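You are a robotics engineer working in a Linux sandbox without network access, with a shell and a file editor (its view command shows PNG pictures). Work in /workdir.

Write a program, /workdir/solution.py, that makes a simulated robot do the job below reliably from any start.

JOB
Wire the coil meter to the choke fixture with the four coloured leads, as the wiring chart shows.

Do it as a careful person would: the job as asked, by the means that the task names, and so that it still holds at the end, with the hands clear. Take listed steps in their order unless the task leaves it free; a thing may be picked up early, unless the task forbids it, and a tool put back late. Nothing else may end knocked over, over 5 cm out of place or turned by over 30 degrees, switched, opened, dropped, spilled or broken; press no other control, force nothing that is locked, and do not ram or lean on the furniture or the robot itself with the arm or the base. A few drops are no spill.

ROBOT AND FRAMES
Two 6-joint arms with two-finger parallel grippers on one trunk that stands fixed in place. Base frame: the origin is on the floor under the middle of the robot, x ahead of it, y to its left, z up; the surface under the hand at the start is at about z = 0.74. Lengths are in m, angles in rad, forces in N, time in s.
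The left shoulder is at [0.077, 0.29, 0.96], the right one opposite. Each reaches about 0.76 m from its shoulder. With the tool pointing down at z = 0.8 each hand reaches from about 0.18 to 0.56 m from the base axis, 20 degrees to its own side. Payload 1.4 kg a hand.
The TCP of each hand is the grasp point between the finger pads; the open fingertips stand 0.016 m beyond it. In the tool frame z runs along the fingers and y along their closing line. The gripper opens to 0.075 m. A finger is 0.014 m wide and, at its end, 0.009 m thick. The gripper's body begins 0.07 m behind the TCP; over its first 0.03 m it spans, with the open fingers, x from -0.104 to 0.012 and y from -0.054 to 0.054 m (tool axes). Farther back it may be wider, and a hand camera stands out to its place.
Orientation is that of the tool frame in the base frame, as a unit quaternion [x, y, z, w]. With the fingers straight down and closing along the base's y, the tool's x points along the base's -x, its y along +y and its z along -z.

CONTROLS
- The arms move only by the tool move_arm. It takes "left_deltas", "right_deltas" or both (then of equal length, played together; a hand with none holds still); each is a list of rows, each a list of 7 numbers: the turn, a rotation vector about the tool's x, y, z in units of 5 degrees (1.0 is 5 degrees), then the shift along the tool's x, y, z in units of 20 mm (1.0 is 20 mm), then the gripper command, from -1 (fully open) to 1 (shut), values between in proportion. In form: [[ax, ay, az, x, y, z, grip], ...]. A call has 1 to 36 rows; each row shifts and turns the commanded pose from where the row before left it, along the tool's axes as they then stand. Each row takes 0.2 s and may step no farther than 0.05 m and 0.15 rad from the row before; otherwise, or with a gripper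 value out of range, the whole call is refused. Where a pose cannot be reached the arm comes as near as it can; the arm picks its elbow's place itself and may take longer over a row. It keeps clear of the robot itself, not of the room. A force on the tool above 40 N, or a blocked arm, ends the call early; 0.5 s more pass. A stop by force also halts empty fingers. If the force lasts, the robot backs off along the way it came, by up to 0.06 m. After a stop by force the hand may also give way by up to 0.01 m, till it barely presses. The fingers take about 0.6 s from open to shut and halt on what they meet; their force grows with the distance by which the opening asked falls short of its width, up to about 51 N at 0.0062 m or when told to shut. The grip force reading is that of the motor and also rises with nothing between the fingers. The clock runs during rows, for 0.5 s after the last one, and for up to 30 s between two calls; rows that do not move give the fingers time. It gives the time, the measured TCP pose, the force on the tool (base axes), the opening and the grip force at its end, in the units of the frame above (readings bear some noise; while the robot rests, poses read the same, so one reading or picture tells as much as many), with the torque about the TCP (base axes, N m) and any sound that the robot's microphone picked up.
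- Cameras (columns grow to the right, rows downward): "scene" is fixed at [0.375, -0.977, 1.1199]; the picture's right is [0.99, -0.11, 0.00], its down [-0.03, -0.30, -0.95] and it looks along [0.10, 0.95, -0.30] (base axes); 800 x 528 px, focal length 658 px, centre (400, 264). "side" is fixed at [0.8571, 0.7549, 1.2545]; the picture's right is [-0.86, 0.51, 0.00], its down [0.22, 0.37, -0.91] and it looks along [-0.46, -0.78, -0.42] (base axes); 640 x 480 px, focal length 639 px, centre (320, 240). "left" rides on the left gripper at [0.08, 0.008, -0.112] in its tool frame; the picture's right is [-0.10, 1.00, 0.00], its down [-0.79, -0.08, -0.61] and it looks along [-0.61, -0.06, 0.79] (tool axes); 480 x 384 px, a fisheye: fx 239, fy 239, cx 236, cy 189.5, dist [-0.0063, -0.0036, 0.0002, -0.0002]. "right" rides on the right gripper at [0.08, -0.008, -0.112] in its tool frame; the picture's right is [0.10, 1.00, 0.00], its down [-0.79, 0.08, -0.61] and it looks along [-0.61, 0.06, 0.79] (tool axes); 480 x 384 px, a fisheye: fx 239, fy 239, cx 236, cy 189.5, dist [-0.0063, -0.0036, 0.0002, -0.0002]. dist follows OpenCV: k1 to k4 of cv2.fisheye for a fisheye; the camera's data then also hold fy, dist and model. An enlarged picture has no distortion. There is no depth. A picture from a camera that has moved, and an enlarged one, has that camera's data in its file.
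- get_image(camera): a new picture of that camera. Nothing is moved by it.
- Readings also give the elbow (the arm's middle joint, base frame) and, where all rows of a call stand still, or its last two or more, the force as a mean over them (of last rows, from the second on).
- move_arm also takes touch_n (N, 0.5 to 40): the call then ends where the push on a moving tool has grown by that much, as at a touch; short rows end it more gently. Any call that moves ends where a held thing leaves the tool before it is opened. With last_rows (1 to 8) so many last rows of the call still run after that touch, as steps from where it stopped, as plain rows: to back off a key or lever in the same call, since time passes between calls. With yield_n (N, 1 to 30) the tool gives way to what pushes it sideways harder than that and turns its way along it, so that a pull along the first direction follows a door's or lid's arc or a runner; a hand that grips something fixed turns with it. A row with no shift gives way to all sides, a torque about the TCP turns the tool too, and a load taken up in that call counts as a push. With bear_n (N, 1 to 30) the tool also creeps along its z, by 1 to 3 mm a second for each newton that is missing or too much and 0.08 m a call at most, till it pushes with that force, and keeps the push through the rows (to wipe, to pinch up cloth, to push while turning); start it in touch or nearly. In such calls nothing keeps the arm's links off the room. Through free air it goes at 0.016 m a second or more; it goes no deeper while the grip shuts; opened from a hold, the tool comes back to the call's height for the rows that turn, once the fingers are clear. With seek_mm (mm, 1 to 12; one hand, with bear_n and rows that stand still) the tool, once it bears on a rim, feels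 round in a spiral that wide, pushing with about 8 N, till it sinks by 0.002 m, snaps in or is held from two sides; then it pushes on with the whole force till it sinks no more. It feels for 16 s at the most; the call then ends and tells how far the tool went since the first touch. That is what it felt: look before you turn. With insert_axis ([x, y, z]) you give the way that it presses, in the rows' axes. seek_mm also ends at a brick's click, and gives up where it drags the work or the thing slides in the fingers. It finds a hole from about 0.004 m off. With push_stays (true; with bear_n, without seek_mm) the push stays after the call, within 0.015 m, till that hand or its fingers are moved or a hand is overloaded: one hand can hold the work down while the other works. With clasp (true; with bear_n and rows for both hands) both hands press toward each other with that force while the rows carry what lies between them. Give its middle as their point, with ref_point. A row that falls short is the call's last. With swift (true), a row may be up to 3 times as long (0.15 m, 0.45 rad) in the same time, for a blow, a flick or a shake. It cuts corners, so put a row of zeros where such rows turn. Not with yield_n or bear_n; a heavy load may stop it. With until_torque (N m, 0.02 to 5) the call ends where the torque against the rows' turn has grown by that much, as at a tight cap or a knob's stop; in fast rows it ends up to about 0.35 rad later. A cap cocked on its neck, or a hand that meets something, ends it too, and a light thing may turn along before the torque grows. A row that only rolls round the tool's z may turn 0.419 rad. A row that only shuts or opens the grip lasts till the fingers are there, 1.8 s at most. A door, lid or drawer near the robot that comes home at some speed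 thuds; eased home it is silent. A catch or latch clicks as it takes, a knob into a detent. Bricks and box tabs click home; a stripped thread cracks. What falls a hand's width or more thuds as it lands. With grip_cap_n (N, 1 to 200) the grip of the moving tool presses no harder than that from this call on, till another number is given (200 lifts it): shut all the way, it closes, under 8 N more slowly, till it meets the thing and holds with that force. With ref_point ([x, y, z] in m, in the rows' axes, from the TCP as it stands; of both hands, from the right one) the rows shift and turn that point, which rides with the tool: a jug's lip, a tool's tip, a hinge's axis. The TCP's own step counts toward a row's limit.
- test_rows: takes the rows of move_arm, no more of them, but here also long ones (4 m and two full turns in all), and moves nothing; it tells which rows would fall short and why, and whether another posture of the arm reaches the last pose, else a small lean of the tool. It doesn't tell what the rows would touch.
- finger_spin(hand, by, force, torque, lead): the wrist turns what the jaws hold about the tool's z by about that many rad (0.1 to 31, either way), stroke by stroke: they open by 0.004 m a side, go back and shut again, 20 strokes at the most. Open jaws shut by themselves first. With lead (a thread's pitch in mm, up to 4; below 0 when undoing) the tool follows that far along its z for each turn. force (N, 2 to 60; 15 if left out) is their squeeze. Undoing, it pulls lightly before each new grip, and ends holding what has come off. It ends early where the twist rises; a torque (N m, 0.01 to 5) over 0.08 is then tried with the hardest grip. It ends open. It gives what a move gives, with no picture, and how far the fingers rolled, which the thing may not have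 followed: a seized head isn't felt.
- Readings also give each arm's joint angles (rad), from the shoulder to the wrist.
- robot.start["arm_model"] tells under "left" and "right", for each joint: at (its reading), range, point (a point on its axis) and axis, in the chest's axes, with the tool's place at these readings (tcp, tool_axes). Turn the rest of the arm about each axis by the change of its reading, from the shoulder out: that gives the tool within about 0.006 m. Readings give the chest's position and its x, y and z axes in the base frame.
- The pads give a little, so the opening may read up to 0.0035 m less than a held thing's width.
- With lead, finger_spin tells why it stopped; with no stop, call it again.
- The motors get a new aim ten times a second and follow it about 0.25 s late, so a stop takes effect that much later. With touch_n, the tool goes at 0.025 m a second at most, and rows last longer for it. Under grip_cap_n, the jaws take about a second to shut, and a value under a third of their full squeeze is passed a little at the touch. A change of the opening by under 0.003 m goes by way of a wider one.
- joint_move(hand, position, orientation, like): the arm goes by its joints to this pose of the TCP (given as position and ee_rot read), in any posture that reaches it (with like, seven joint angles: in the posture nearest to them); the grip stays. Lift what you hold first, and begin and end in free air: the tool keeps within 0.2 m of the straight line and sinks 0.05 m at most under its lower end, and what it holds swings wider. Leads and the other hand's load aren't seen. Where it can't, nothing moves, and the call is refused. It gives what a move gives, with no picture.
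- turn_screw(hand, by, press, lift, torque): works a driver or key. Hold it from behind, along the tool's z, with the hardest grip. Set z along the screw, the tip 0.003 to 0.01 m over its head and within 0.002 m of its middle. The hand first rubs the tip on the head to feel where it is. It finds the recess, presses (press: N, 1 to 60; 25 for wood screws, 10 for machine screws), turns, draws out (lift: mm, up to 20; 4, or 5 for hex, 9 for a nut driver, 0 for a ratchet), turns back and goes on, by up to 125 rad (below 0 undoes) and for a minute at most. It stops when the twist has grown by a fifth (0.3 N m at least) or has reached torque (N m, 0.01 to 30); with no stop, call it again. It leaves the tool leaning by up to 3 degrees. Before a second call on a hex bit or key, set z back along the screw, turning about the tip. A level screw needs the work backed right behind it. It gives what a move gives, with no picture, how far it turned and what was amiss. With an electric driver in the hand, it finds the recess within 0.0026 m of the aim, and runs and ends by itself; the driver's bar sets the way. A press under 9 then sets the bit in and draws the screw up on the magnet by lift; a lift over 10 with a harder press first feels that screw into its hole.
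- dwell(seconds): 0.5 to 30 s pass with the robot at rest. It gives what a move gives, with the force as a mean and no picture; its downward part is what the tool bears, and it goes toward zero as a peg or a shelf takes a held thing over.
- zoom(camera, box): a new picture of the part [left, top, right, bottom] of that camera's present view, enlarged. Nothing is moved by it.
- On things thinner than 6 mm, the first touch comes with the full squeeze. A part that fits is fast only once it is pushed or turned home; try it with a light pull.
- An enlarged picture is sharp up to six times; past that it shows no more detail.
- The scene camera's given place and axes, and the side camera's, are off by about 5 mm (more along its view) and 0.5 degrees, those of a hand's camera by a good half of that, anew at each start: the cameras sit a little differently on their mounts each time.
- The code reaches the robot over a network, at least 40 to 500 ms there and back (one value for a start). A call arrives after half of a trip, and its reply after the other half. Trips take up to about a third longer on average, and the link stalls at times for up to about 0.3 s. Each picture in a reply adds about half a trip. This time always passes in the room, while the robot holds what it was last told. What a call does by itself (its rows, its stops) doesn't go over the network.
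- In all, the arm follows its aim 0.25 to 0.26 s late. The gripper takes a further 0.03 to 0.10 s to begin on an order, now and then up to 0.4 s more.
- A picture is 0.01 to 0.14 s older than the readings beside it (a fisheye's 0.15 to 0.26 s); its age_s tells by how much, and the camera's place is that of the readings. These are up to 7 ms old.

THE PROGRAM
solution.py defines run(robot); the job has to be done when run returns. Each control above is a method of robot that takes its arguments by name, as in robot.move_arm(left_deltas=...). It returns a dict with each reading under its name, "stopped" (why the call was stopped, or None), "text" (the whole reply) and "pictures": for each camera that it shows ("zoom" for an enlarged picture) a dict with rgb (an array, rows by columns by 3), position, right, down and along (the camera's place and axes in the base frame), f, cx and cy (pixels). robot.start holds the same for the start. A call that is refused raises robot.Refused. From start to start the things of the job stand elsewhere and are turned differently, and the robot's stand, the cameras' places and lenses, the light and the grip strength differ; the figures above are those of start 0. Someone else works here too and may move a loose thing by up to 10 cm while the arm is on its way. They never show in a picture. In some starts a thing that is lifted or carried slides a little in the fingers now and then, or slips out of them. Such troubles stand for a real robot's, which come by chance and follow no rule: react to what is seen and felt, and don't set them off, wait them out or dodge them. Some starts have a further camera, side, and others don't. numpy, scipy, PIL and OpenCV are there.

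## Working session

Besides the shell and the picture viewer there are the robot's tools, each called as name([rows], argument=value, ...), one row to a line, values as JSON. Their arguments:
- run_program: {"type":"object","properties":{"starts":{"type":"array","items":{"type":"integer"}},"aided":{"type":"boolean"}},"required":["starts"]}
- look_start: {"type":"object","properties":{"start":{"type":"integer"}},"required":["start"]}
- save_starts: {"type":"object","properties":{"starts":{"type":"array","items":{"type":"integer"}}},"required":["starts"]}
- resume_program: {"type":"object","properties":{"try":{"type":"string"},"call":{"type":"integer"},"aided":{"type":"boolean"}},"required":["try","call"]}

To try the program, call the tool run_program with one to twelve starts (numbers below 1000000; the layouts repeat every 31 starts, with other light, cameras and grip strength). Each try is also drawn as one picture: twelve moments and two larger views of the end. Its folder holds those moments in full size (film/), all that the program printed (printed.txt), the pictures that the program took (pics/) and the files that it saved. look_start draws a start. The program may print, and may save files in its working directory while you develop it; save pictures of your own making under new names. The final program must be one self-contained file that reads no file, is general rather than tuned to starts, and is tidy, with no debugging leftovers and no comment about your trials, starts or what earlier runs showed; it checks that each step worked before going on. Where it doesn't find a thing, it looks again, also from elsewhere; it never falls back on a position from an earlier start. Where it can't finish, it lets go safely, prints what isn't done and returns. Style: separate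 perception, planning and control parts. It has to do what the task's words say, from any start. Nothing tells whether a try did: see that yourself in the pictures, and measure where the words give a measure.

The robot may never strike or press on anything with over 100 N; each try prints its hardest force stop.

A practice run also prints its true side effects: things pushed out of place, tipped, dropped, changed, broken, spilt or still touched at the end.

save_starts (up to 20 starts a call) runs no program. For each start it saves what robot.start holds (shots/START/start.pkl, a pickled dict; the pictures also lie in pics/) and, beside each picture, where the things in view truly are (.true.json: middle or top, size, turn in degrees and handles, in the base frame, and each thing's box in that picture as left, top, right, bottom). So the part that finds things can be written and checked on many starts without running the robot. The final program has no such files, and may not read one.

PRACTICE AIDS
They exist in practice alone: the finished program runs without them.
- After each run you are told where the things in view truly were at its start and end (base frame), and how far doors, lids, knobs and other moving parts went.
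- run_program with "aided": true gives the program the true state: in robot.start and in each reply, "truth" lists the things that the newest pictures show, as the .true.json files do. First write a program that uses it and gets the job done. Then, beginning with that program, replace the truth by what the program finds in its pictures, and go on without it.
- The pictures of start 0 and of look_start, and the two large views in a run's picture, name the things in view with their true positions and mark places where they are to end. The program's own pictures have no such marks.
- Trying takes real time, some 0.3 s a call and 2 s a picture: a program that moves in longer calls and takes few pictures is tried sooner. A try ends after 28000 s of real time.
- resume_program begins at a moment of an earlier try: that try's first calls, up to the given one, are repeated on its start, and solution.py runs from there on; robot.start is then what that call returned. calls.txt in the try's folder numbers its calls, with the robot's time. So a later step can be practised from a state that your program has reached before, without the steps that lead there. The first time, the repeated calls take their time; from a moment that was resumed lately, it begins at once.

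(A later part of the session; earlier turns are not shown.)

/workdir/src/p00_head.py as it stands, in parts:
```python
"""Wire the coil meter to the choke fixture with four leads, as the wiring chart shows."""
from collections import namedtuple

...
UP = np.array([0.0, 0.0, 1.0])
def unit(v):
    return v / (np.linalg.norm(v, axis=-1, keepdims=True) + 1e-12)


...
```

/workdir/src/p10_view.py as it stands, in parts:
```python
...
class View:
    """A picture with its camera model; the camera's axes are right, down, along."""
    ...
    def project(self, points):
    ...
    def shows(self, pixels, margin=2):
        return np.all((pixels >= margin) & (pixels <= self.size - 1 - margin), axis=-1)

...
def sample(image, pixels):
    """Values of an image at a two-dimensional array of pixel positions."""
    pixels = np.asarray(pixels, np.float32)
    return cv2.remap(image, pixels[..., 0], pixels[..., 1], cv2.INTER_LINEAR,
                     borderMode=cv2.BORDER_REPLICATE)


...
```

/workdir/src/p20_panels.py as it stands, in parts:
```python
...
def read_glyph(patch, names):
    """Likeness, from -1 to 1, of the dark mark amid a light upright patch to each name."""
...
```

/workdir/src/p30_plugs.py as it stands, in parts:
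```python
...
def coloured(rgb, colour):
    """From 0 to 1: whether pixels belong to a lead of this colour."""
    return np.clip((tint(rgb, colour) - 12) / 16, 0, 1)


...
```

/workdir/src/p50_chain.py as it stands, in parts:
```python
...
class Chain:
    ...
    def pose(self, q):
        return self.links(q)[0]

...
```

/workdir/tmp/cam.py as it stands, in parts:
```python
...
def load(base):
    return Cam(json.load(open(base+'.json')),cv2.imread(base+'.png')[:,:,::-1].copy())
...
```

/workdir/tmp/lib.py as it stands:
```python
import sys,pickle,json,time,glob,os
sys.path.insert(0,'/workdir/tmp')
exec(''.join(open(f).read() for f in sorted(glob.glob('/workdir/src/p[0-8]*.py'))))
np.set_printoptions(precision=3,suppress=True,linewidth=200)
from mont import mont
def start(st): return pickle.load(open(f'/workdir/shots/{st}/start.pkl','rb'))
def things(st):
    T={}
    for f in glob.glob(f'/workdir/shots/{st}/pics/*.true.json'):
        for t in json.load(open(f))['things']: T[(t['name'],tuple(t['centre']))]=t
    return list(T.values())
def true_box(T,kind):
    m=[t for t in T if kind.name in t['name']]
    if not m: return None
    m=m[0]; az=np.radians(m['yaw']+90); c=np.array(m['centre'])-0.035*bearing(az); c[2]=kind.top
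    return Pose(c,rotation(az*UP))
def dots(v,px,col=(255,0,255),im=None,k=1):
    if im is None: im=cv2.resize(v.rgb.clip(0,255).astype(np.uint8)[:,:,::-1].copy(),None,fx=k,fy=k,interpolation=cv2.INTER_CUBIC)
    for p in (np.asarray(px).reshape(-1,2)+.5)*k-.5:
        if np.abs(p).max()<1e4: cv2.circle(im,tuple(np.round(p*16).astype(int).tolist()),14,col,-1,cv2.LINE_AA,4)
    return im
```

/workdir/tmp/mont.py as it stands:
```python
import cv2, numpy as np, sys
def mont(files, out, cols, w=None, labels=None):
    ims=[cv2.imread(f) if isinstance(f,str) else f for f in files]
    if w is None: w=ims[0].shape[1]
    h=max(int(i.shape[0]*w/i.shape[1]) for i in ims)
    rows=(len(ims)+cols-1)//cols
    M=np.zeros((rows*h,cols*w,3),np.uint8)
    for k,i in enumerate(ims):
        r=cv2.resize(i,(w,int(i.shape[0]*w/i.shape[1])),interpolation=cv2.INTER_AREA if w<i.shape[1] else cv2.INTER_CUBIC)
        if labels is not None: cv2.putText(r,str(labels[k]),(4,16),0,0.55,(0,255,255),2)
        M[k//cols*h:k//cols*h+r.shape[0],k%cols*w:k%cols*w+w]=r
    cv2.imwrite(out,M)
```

```bash
cd /workdir; cat > src/p40_chart.py <<'EOF'


# ======================================================================
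# Perception: the wiring chart
# ======================================================================

def bar_candidates(view, colour):
    """End points of the largest long, straight patches of a colour."""
    count, labels, stats, _ = cv2.connectedComponentsWithStats(
        np.uint8(coloured(view.rgb, colour) > 0.6))
    bars = []
    for k in 1 + np.argsort(-stats[1:, 4])[:5]:
        pixels = np.argwhere(labels == k)[:, ::-1]
        middle = pixels.mean(axis=0)
        if len(pixels) > 60:
            _, spread, axes = np.linalg.svd(pixels - middle, full_matrices=False)
            along = (pixels - middle) @ axes[0]
            if 4 * spread[1] < spread[0] < 20 * spread[1]:
                bars.append(np.array([pixels[along < along.min() + 2].mean(axis=0),
                                      pixels[along > along.max() - 2].mean(axis=0)]))
    return bars


def find_chart(view):
    """The chart's colours from the top down, and a map from (share of a bar, row) to rays.

    The rays are given in a level frame that looks towards the chart: right, down, ahead.
    """
    best, least = None, 0.06
    for bars in itertools.product(*[bar_candidates(view, colour) for colour in COLOURS]):
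        rays = view.rays(np.array(bars))
        ahead = unit(rays.mean(axis=(0, 1)))
        right = unit(np.cross(ahead, UP))
        frame = np.array([right, np.cross(ahead, right), ahead])
        flat = rays @ frame.T
        flat = flat[..., :2] / np.maximum(flat[..., 2:], 0.05)
        flat = np.array([bar[np.argsort(bar[:, 0])] for bar in flat])
        order = np.argsort(flat[..., 1].mean(axis=1))
        grid = np.array([(end, row) for row in range(4) for end in (0, 1)], float)
        warp, _ = cv2.findHomography(flat[order].reshape(-1, 2), grid)
        if warp is not None and abs(np.linalg.det(warp)) > 1e-9:
            misses = cv2.perspectiveTransform(flat[order].reshape(1, -1, 2), warp)[0] - grid
            error = np.abs(misses * [1, 0.25]).max()
            if error < least:
                warp = np.linalg.inv(warp)
                warp *= np.sign(warp[2] @ [0.5, 1.5, 1])
                best, least = ([COLOURS[k] for k in order], frame.T @ warp), error
    return best


def chart_pixels(view, warp, shares, rows):
    share, row = np.meshgrid(shares, rows)
    return view.project(view.pose.p + unit(np.stack([share, row, 0 * row + 1], axis=-1) @ warp.T))


def read_chart(view):
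    """For each colour, the index of its socket on the meter and on the fixture; or None."""
    chart = find_chart(view)
    if chart is None:
        return None
    colours, warp = chart
    wiring = {colour: {} for colour in colours}
    for kind, share in ((METER, -0.17), (FIXTURE, 1.17)):
        for row, colour in enumerate(colours):
            pixels = chart_pixels(view, warp, share + np.linspace(-0.13, 0.13, 48),
                                  row + np.linspace(-0.5, 0.5, 48))
            likeness = read_glyph(sample(view.green, pixels), kind.sockets)
            second, first = np.sort(likeness)[-2:]
            if first < 0.65 or first < second + 0.05 or not view.shows(pixels[24, 24]):
                return None
            wiring[colour][kind] = int(likeness.argmax())
        if len({ends[kind] for ends in wiring.values()}) < len(colours):
            return None
    return wiring
EOF
sed -i 's/^from collections import namedtuple/import itertools\nfrom collections import namedtuple/' src/p00_head.py
cat > tmp/t12.py <<'EOF'
from lib import *
tiles=[]
views=[('s%d%s'%(st,c),View(start(st)['pictures'][c])) for st in range(31) for c in ('scene','side') if c in start(st)['pictures']]
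for run in ('004_start2','004_start21','005_start10','005_start27'):
    views+=[(run+tag,View(list(r['pictures'].values())[0])) for tag,side,p,R,q,w,r in pickle.load(open(f'../runs/{run}/log.pkl','rb')) if tag.startswith(('hover','choke'))]
for n,v in views:
    c=find_chart(v)
    if c is None: continue
    w=read_chart(v); print(n,c[0],w and [METER.sockets[e[METER]]+FIXTURE.sockets[e[FIXTURE]] for e in w.values()])
    im=sample(v.rgb,chart_pixels(v,c[1],np.linspace(-.5,1.5,400),np.linspace(-1,4,300))).astype(np.uint8)[:,:,::-1].copy()
    for u in (-.3,-.04,1.04,1.3): cv2.line(im,(int((u+.5)*200),0),(int((u+.5)*200),300),(255,0,255))
    tiles.append(im)
mont(tiles[:6]+tiles[-6:],'a.png',4)
EOF
cd tmp; python t12.py
```

```text
s0scene ['red', 'yellow', 'blue', 'green'] None
s1scene ['red', 'yellow', 'blue', 'green'] None
s1side ['red', 'yellow', 'blue', 'green'] None
s2scene ['red', 'yellow', 'blue', 'green'] None
s4side ['red', 'yellow', 'blue', 'green'] None
s5side ['red', 'yellow', 'blue', 'green'] None
s6scene ['red', 'yellow', 'blue', 'green'] None
s6side ['red', 'yellow', 'blue', 'green'] None
s7side ['red', 'yellow', 'blue', 'green'] None
s8side ['red', 'yellow', 'blue', 'green'] None
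s9scene ['red', 'yellow', 'blue', 'green'] None
s9side ['red', 'yellow', 'blue', 'green'] None
s10side ['red', 'yellow', 'blue', 'green'] None
s11scene ['red', 'yellow', 'blue', 'green'] None
s12scene ['red', 'yellow', 'blue', 'green'] None
s12side ['red', 'yellow', 'blue', 'green'] None
s13scene ['red', 'yellow', 'blue', 'green'] None
s13side ['red', 'yellow', 'blue', 'green'] None
s14side ['red', 'yellow', 'blue', 'green'] None
s15scene ['red', 'yellow', 'blue', 'green'] None
s15side ['red', 'yellow', 'blue', 'green'] None
s16side ['red', 'yellow', 'blue', 'green'] None
s17side ['red', 'yellow', 'blue', 'green'] None
s18scene ['red', 'yellow', 'blue', 'green'] None
s18side ['red', 'yellow', 'blue', 'green'] None
s19side ['red', 'yellow', 'blue', 'green'] None
s20scene ['red', 'yellow', 'blue', 'green'] None
s21side ['red', 'yellow', 'blue', 'green'] None
s22scene ['red', 'yellow', 'blue', 'green'] None
s22side ['red', 'yellow', 'blue', 'green'] None
s23scene ['red', 'yellow', 'blue', 'green'] None
s24scene ['red', 'yellow', 'blue', 'green'] None
s24side ['red', 'yellow', 'blue', 'green'] None
s25scene ['red', 'yellow', 'blue', 'green'] None
s25side ['red', 'yellow', 'blue', 'green'] None
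s26side ['red', 'yellow', 'blue', 'green'] None
s28side ['red', 'yellow', 'blue', 'green'] None
s29side ['red', 'yellow', 'blue', 'green'] None
s30scene ['red', 'yellow', 'blue', 'green'] None
004_start2hover ['red', 'yellow', 'blue', 'green'] None
```

View /workdir/tmp/a.png

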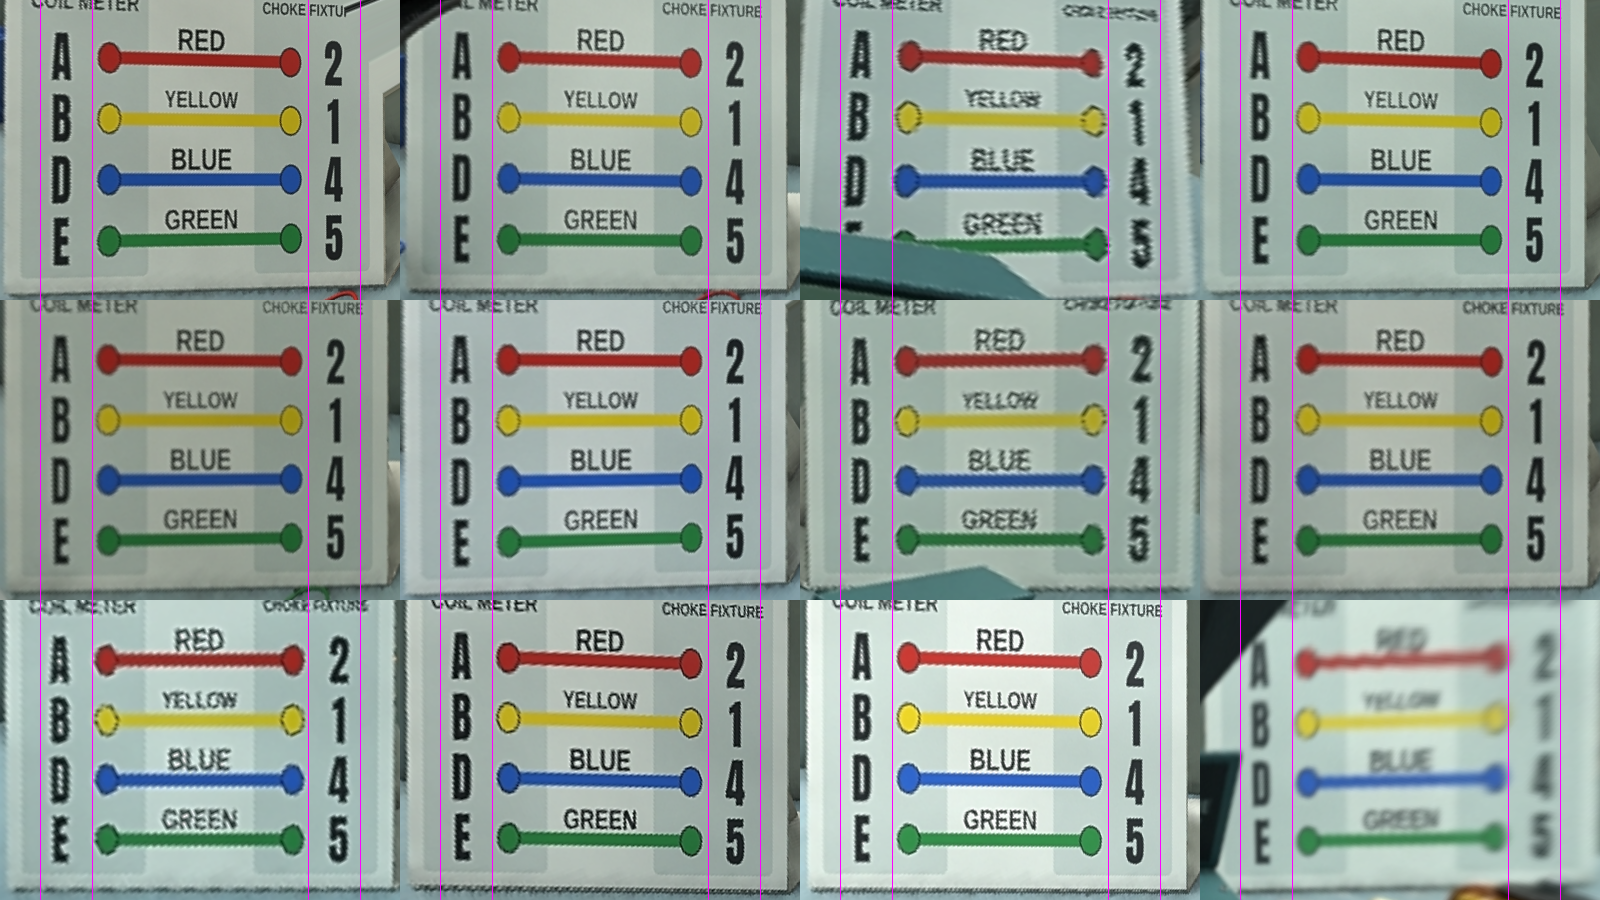

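```bash
cd /workdir; ls; ls src tmp runs; wc -l src/*; cat src/p00_head.py src/p10_view.py
```

```text
pics
runs
shots
solution.py
src
start0
tmp
runs:
003_start0
004_start0
004_start2
004_start21
005_start10
005_start2
005_start27
006_start2
007_start2
008_start2
009_start2
010_start2
011_start2

src:
p00_head.py
p10_view.py
p20_panels.py
p30_plugs.py
p40_chart.py
p50_chain.py

tmp:
__pycache__
a.png
b.png
base.py
cam.py
exp9.py
f11.png
f23.png
kin.py
lib.py
mont.py
off.pkl
t1.py
t10.py
t11.py
t12.py
t2.py
t3.py
t4.py
t5.py
t6.py
t7.py
t8.py
t9.py
   93 src/p00_head.py
  148 src/p10_view.py
  230 src/p20_panels.py
  175 src/p30_plugs.py
   74 src/p40_chart.py
   63 src/p50_chain.py
  783 total
"""Wire the coil meter to the choke fixture with four leads, as the wiring chart shows."""
import itertools
from collections import namedtuple

import cv2
import numpy as np
from scipy.spatial.transform import Rotation

cv2.setNumThreads(1)

# ======================================================================
# Geometry
# ======================================================================

UP = np.array([0.0, 0.0, 1.0])


def unit(v):
    return v / (np.linalg.norm(v, axis=-1, keepdims=True) + 1e-12)


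def rotation(vector):
    """Rotation matrix of a rotation vector."""
    return cv2.Rodrigues(np.asarray(vector, float))[0]


def rotation_vector(matrix):
    return Rotation.from_matrix(matrix).as_rotvec()


def nearest_rotation(matrix):
    u, _, vt = np.linalg.svd(np.asarray(matrix, float))
    return u @ vt


def turn_onto(a, b):
    """The smallest rotation that takes the direction a to the direction b."""
    axis = np.cross(a, b)
    return rotation(unit(axis) * np.arctan2(np.linalg.norm(axis), np.dot(a, b)))


def angle_between(a, b):
    return float(np.arccos(np.clip(np.dot(unit(a), unit(b)), -1.0, 1.0)))


def heading(v):
    return float(np.arctan2(v[1], v[0]))


def bearing(angle):
    """The level unit vector with this heading."""
    return np.array([np.cos(angle), np.sin(angle), 0.0])


def wrap(angle):
    return (angle + np.pi) % (2 * np.pi) - np.pi


class Pose:
    """A rigid placement: position p and axes R (as columns)."""

    def __init__(self, p, R=None):
        self.p = np.array(p, float)
        self.R = np.eye(3) if R is None else np.array(R, float)

    def __matmul__(self, other):
        return Pose(self.apply(other.p), self.R @ other.R)

    def apply(self, points):
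        return np.asarray(points) @ self.R.T + self.p

    def local(self, points):
        return (np.asarray(points) - self.p) @ self.R

    def inverse(self):
        return Pose(-self.p @ self.R, self.R.T)

    def shifted(self, shift):
        return Pose(self.p + shift, self.R)

    def turned(self, turn, about):
        return Pose(about + turn @ (self.p - about), turn @ self.R)

    def towards(self, other, share):
        turn = rotation(share * rotation_vector(other.R @ self.R.T))
        return Pose(self.p + share * (other.p - self.p), turn @ self.R)

    def gap(self, other):
        """Distance and angle to another pose."""
        return (float(np.linalg.norm(other.p - self.p)),
                float(np.linalg.norm(rotation_vector(other.R @ self.R.T))))


# ======================================================================
# Perception: pictures
# ======================================================================

class View:
    """A picture with its camera model; the camera's axes are right, down, along."""

    def __init__(self, data):
        axes = np.transpose([data["right"], data["down"], data["along"]])
        self.pose = Pose(data["position"], nearest_rotation(axes))
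        self.f = float(data["f"])
        self.focal = np.array([self.f, data.get("fy", self.f)], float)
        self.centre = np.array([data["cx"], data["cy"]], float) - 0.5
        self.fisheye = np.array(data["dist"], float) if data.get("model") == "fisheye" else None
        self.rgb = np.asarray(data["rgb"], np.float32)
        self.green = np.ascontiguousarray(self.rgb[..., 1])
        self.size = np.array(self.rgb.shape[1::-1])

    def _stretch(self, angle):
        k, a = self.fisheye, angle * angle
        return 1 + a * (k[0] + a * (k[1] + a * (k[2] + a * k[3])))

    def project(self, points):
        q = self.pose.local(points)
        if self.fisheye is None:
            plane = q[..., :2] / np.maximum(q[..., 2:], 1e-4)
        else:
            radius = np.linalg.norm(q[..., :2], axis=-1, keepdims=True) + 1e-12
            angle = np.minimum(np.arctan2(radius, q[..., 2:]), 1.8)
            plane = q[..., :2] / radius * angle * self._stretch(angle)
        return plane * self.focal + self.centre

    def rays(self, pixels):
        plane = (np.asarray(pixels, float) - self.centre) / self.focal
        if self.fisheye is None:
            q = np.concatenate([plane, np.ones_like(plane[..., :1])], -1)
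        else:
            radius = np.linalg.norm(plane, axis=-1, keepdims=True) + 1e-12
            angle = radius
            for _ in range(4):
                angle = radius / self._stretch(angle)
            q = np.concatenate([plane / radius * np.sin(angle), np.cos(angle)], -1)
        return unit(q) @ self.pose.R.T

    def on_level(self, pixels, height):
        rays = self.rays(pixels)
        return self.pose.p + rays * (height - self.pose.p[2]) / np.minimum(rays[..., 2:], -0.02)

    def shows(self, pixels, margin=2):
        return np.all((pixels >= margin) & (pixels <= self.size - 1 - margin), axis=-1)

    def scale_at(self, point):
        """Pixels per metre at a point."""
        q = self.pose.local(point)
        return self.f / (np.linalg.norm(q) if self.fisheye is not None else max(q[2], 1e-3))


def sample(image, pixels):
    """Values of an image at a two-dimensional array of pixel positions."""
    pixels = np.asarray(pixels, np.float32)
    return cv2.remap(image, pixels[..., 0], pixels[..., 1], cv2.INTER_LINEAR,
                     borderMode=cv2.BORDER_REPLICATE)


class Plan:
    """A view redrawn as a map of one level: columns run along x, rows along y."""

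    def __init__(self, view, height, cell):
        grid = np.stack(np.meshgrid(*[np.linspace(0, n - 1, 25) for n in view.size]), axis=-1)
        reach = 1.25 * (view.pose.p[2] - height)
        seen = np.clip(view.on_level(grid, height), view.pose.p - reach, view.pose.p + reach)
        xs, ys = (np.arange(seen[..., k].min(), seen[..., k].max() + cell, cell) for k in (0, 1))
        self.cell = cell
        self.points = np.stack([*np.meshgrid(xs, ys), np.full((len(ys), len(xs)), height)], -1)
        self.pixels = view.project(self.points)
        self.valid = view.shows(self.pixels)

    def of(self, image):
        return sample(image, self.pixels)


def peaks(score, apart, least):
    """Cells of the local maxima of a score, best first."""
    size = 2 * int(apart) + 1
    cells = np.argwhere((score >= cv2.dilate(score, np.ones((size, size)))) & (score > least))
    return sorted(map(tuple, cells), key=lambda cell: -score[cell])


def edge_normals(view, points, tangents, rising):
    """Where modelled edges lie in a view, and their normals there towards the rising side."""
    pixels = view.project(points)
    normals = unit(view.project(points + 1e-4 * tangents) - pixels)[:, ::-1] * [1, -1]
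    side = np.sum((view.project(points + 1e-4 * rising) - pixels) * normals, axis=1)
    return pixels, normals * np.where(side < 0, -1, 1)[:, None]


def find_edges(image, pixels, normals, reach):
    """The clearest rise in value along each normal: its offset and its height."""
    offsets = np.arange(-reach - 2, reach + 2.01, 0.5)
    profile = sample(image, pixels[:, None] + offsets[None, :, None] * normals[:, None])
    rise = cv2.GaussianBlur(profile[:, 2:] - profile[:, :-2], (7, 1), 1.3)
    offsets = offsets[1:-1]
    favour = np.exp(-0.5 * (offsets / (reach + 1.0)) ** 2)
    best = np.argmax((rise * favour)[:, 2:-2], axis=1) + 2
    rows = np.arange(len(best))
    for _ in range(2):
        best = np.clip(best + np.argmax([rise[rows, best + k] for k in (-1, 0, 1)], axis=0) - 1,
                       1, len(offsets) - 2)
    before, peak, after = (rise[rows, best + k] for k in (-1, 0, 1))
    fine = np.clip(0.5 * (after - before) / np.maximum(2 * peak - before - after, 1e-6), -1, 1)
    is_peak = (peak >= before) & (peak >= after)
    return offsets[best] + 0.5 * fine, np.where(is_peak, np.maximum(peak, 0), 0)


Fit = namedtuple("Fit", "pose met doubt")


def fit_outline(view, image, outline, guess, spread, reaches, least_rise, either_way=False):
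    """Move a modelled thing until its outline lies on the picture's edges.

    outline(pose) gives points, their tangents, the directions in which the image's value
    rises (unless either_way), and weights. spread is the doubt in the guess: three shifts and
    three turns along the thing's own axes. The result tells which points met an edge, and
    the covariance that is left.
    """
    pose, stiffness = guess, 1 / np.asarray(spread) ** 2
    for reach in reaches:
        points, tangents, rising, weights = outline(pose)
        pixels, normals = edge_normals(view, points, tangents, rising)
        if either_way:
            ahead, behind = sample(image, [pixels + 2.5 * normals, pixels - 2.5 * normals])
            normals *= np.where(ahead < behind, -1, 1)[:, None]
        offsets, rise = find_edges(image, pixels, normals, reach)
        trust = weights * view.shows(pixels) * np.clip(rise / least_rise - 0.5, 0, 1)

        moves = [np.tile(axis, (len(points), 1)) for axis in pose.R.T]
        moves += [np.cross(axis, points - pose.p) for axis in pose.R.T]
        slopes = np.stack([np.sum((view.project(points + 1e-5 * m) - pixels) * normals, axis=1)
                           for m in moves], axis=1) / 1e-5
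        drift = np.r_[(pose.p - guess.p) @ pose.R, rotation_vector(pose.R @ guess.R.T) @ pose.R]
        left = offsets
        for tolerance in reach * np.array([1.0, 0.6, 0.4, 0.3]) + 0.15:
            w = trust / (1 + (left / tolerance) ** 2) ** 2 / max(tolerance, 0.7) ** 2
            doubt = np.linalg.inv((slopes.T * w) @ slopes + np.diag(stiffness))
            step = doubt @ (slopes.T @ (w * offsets) - stiffness * drift)
            left = offsets - slopes @ step
        pose = pose @ Pose(step[:3], rotation(step[3:]))
    return Fit(pose, (trust > 0.3 * weights) & (weights > 0) & (np.abs(left) < 1.2), doubt)
```

```bash
cd /workdir; cat src/p20_panels.py
```

```text
# ======================================================================
# Perception: letters and digits
# ======================================================================

GLYPH_ROWS = {
    "ABCDE": ("...##... ######.. ..+###+. #####+.. #######+",
              "..+##+.. #######. .######+ #######. #######+",
              "..####.. ##...+#+ +#+...## ##...##+ ##......",
              "..#++#.. ##...+#+ ##...... ##....## ##......",
              "..#+.#.. ##+++##. ##...... ##....## ##++.++.",
              ".+#..#+. ######+. ##...... ##....## #######.",
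              ".##++##. ##...+#+ ##...... ##....## ##+++++.",
              ".######. ##....## ##....++ ##....## ##......",
              "+#+..+#+ ##....## +##...## ##...##+ ##......",
              "##....## #######+ .######. #######. ########",
              "##....## ######+. ..+###.. #####+.. ########"),
    "12345": ("..+##... .+####+. .+####+. ....##+. .######.",
              "+####... +######+ +######+ ...+##+. +##+++#.",
              "#+.##... ##+..+## +#+..### ...###+. +#+.....",
              "...##... .....+## .....+#+ ..##+#+. +#+.....",
              "...##... .....##+ ...+###. .+#.+#+. +######.",
              "...##... ....###. ...###+. .#+.+#+. ###++###",
              "...##... ..+##+.. .....##+ ##..+#+. .....+##",
              "...##... .+##.... .+....## ######## ......##",
              "...##... +##..... ##+..+## ++++###+ ##+..+##",
              "+++####+ ######## +######+ .....#+. +######+",
              "######## ######## ..####+. .....#+. .+####.."),
}


def glyph_shape(ink):
    blurred = cv2.GaussianBlur(np.asarray(ink, np.float32), (0, 0), 0.6).ravel()
    return unit(blurred - blurred.mean())


GLYPHS = {name: glyph_shape([[".+#".index(c) for c in row.split()[i]] for row in rows])
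          for names, rows in GLYPH_ROWS.items() for i, name in enumerate(names)}


def read_glyph(patch, names):
    """Likeness, from -1 to 1, of the dark mark amid a light upright patch to each name."""
    dark, light = np.percentile(patch, [3, 85])
    ink = np.clip((light - patch) / max(light - dark, 1.0), 0, 1).astype(np.float32)
    count, _, stats, middles = cv2.connectedComponentsWithStats(np.uint8(ink > 0.45))
    if count < 2 or dark > 0.8 * light:
        return np.zeros(len(names))
    off_centre = np.linalg.norm(middles[1:] / patch.shape[::-1] - 0.5, axis=1)
    left, top, width, height, _ = stats[1 + np.argmax(stats[1:, 4] * np.exp(-12 * off_centre ** 2))]
    mark = cv2.resize(ink[top:top + height, left:left + width], (8, 11),
                      interpolation=cv2.INTER_AREA)
    return np.array([glyph_shape(mark) @ GLYPHS[name] for name in names])


# ======================================================================
# Perception: the meter and the fixture
# ======================================================================

BENCH = 0.74
SOCKET_PITCH = 0.036
LABEL_X, LABEL_HALF = -0.025, 0.009
BOX_FRONT, BOX_BACK, BOX_HALF = -0.0375, 0.1075, 0.098

# A box's frame: origin in the middle socket, x to its back, y to its left, z up.
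# plate is the depth of its name plate's middle; parts are (low, high) corners of what stands on it.
BoxKind = namedtuple("BoxKind", "name sockets top plate parts")
METER = BoxKind("meter", "ABCDE", BENCH + 0.048, 0.023,
                (((0.0675, -BOX_HALF, 0), (BOX_BACK, BOX_HALF, 0.06)),))
FIXTURE = BoxKind("fixture", "12345", BENCH + 0.034, 0.016,
                  (((0.04, -0.072, 0), (0.1, 0.072, 0.03)),))
KINDS = (METER, FIXTURE)


def socket_place(index):
    return np.array([0.0, (2 - index) * SOCKET_PITCH, 0.0])


def panel_edges():
    """Edges of the labels and socket rings: points, tangents, and the way to the light side."""
    edges = []
    for index in range(5):
        socket = socket_place(index)
        for out in map(bearing, np.arange(4) * np.pi / 2):
            along = np.cross(UP, out)
            edges += [(socket + [LABEL_X, 0, 0] + LABEL_HALF * out + s * along, along, -out)
                      for s in np.linspace(-0.0065, 0.0065, 6)]
        for radius, side, count in ((0.0085, 1, 24), (0.00525, -1, 12)):
            edges += [(socket + radius * out, np.cross(UP, out), side * out)
                      for out in map(bearing, np.arange(count) * 2 * np.pi / count)]
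    return np.array(edges).transpose(1, 0, 2)


def plate_edges(kind):
    """Edges of the name plate on a box's front, in the same form."""
    middle, left = np.array([BOX_FRONT, 0, -kind.plate]), np.array([0.0, 1.0, 0.0])
    edges = [(middle + s * left + side * 0.008 * UP, left, -side * UP)
             for side in (-1, 1) for s in np.linspace(-0.05, 0.05, 20)]
    edges += [(middle + side * 0.055 * left + s * UP, UP, -side * left)
              for side in (-1, 1) for s in np.linspace(-0.005, 0.005, 6)]
    return np.array(edges).transpose(1, 0, 2)


PANEL_EDGES = panel_edges()
BOX_EDGES = {kind: np.concatenate([PANEL_EDGES, plate_edges(kind)], axis=1) for kind in KINDS}
BoxSighting = namedtuple("BoxSighting", "pose met doubt")


def edge_directions(image):
    """Unit gradients of an image, faded out where it is flat."""
    smooth = cv2.GaussianBlur(image, (0, 0), 0.8)
    slopes = np.dstack([cv2.Sobel(smooth, cv2.CV_32F, 1, 0), cv2.Sobel(smooth, cv2.CV_32F, 0, 1)])
    return slopes / (np.linalg.norm(slopes, axis=2, keepdims=True) + 30)


def match_edges(directions, pixels, normals):
    """How well a pattern of edges fits at each place of its origin."""
    corner = np.minimum(np.floor(pixels.min(axis=0)), 0).astype(int)
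    cells = np.round(pixels - corner).astype(int)
    pattern = np.zeros((*(np.maximum(cells.max(axis=0), -corner)[::-1] + 1), 2), np.float32)
    np.add.at(pattern, (cells[:, 1], cells[:, 0]), normals / len(cells))
    return sum(cv2.filter2D(directions[..., k], -1, pattern[..., k], anchor=tuple(map(int, -corner)),
                            borderType=cv2.BORDER_CONSTANT) for k in (0, 1))


def panel_guesses(view, kind):
    """Likely poses of rows of five sockets anywhere in a view from above."""
    plan = Plan(view, kind.top, 0.0016)
    directions = edge_directions(plan.of(view.green)) * plan.valid[..., None]
    points, _, rising = np.split(PANEL_EDGES, 5, axis=1)[2]
    best, trials = np.zeros(plan.valid.shape, np.float32), np.zeros((*plan.valid.shape, 2))
    for rough in np.radians(np.arange(-48, 49, 12)):
        turn = rotation(rough * UP)
        single = match_edges(directions, (points @ turn.T)[:, :2] / plan.cell,
                             (rising @ turn.T)[:, :2])
        single = 0.1 * (single + cv2.dilate(single, np.ones((3, 3))))
        for yaw in rough + np.radians([-4.5, -1.5, 1.5, 4.5]):
            for scale in (0.88, 0.92, 0.96, 1.0, 1.04, 1.08, 1.13):
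                step = bearing(yaw + np.pi / 2)[1::-1] * SOCKET_PITCH * scale / plan.cell
                score = sum(np.roll(single, np.round(k * step).astype(int), (0, 1))
                            for k in range(-2, 3))
                trials[score > best] = yaw, scale
                best = np.maximum(best, score)
    for cell in peaks(best, 0.03 / plan.cell, 0.2)[:5]:
        yaw, scale = trials[cell]
        yield Pose(view.pose.p + (plan.points[cell] - view.pose.p) / scale, rotation(yaw * UP))


def align_box(view, kind, guess, reach):
    """Shift a box's expected pose across the view, by up to reach, to where its edges are."""
    points, tangents, rising = BOX_EDGES[kind]
    pixels, normals = edge_normals(view, guess.apply(points), tangents @ guess.R.T,
                                   rising @ guess.R.T)
    shown = view.shows(pixels, -40)
    if shown.sum() < 30:
        return guess
    shrink = min(1.0, 1500 / view.scale_at(guess.p))
    directions = edge_directions(cv2.resize(view.green, None, fx=shrink, fy=shrink,
                                            interpolation=cv2.INTER_AREA))
    middle = np.clip(np.round(pixels[shown].mean(axis=0)), 0, view.size - 1)
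    rows, columns = np.indices(directions.shape[:2])
    distance = np.hypot(columns / shrink - middle[0], rows / shrink - middle[1])
    favour = 1 - 0.3 * (distance / (reach * view.scale_at(guess.p))) ** 4
    best, result = 0, guess
    for roll in np.radians([0, -1.5, 1.5, -3, 3]):
        turn = rotation(roll * UP)[:2, :2]
        for scale in (1.0, 0.97, 1.03):
            spread = (pixels[shown] - middle) @ turn.T * scale
            score = np.maximum(match_edges(directions, spread * shrink, normals[shown]), 0) * favour
            if score.max() > best:
                best = score.max()
                place = (np.array(np.unravel_index(score.argmax(), score.shape)[::-1]) + 0.5)
                rays = view.rays(spread + place / shrink - 0.5)
                swing = Rotation.align_vectors(rays, view.rays(pixels[shown]))[0].as_matrix()
                result = guess.turned(swing, view.pose.p)
                result.p = view.pose.p + (result.p - view.pose.p) / scale
    return result


def fit_box(view, kind, guess):
    """Fit a box to the edges of a view; met counts the edge points that were found."""
    points, tangents, rising = BOX_EDGES[kind]

    def outline(pose):
        eye = pose.local(view.pose.p)
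        faces = np.where(points[:, 2] < 0, eye[0] < BOX_FRONT - 0.03, eye[2] > 0.004)
        return pose.apply(points), tangents @ pose.R.T, rising @ pose.R.T, faces.astype(float)

    coarse = np.clip(0.003 * view.scale_at(guess.p), 2.5, 6)
    fit = fit_outline(view, view.green, outline, guess, [0.02] * 3 + [0.08] * 3,
                      [coarse, coarse, 0.75 * coarse, 2, 2, 1.5, 1.5], 4)
    return BoxSighting(fit.pose, int(fit.met.sum()), fit.doubt)


def labels_agree(view, kind, pose):
    """How many labels read as they should, less those that read as another one."""
    across, down = np.meshgrid(*[np.linspace(0.008, -0.008, 48)] * 2)
    label = np.stack([down + LABEL_X, across, 0 * down], axis=-1)
    votes = 0
    for index in range(5):
        pixels = view.project(pose.apply(label + socket_place(index)))
        if view.shows(pixels).all():
            likeness = read_glyph(sample(view.green, pixels), kind.sockets)
            if likeness.max() > 0.6:
                votes += 1 if likeness.argmax() == index else -1
    return votes


def kind_by_colour(view, pose):
    """The meter is teal and much darker than its labels; the fixture is light grey."""
    between = [socket_place(k + 0.5) + [x, 0, 0] for k in range(4) for x in (-0.025, -0.01, 0.005)]
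    body = np.median(sample(view.rgb, view.project(pose.apply([between])))[0], axis=0)
    return METER if body[0] < 0.72 * body[1] else FIXTURE


def find_box(view, kind):
    """Search a whole view from above for a box; it may be out by a socket or two."""
    found = [fit_box(view, kind, guess) for guess in panel_guesses(view, kind)
             if kind_by_colour(view, guess) is kind]
    return max((seen for seen in found if seen.met > 150), key=lambda seen: seen.met, default=None)


def measure_box(view, kind, guess, reach):
    """Fit a box near its expected pose, with the labels telling which socket is which."""
    first = fit_box(view, kind, align_box(view, kind, guess, reach))
    for shift in (0, 1, -1, 2, -2):
        pose = first.pose @ Pose([0, shift * SOCKET_PITCH, 0])
        if first.met > 60 and labels_agree(view, kind, pose) >= 1:
            return fit_box(view, kind, pose) if shift else first
    return None
```

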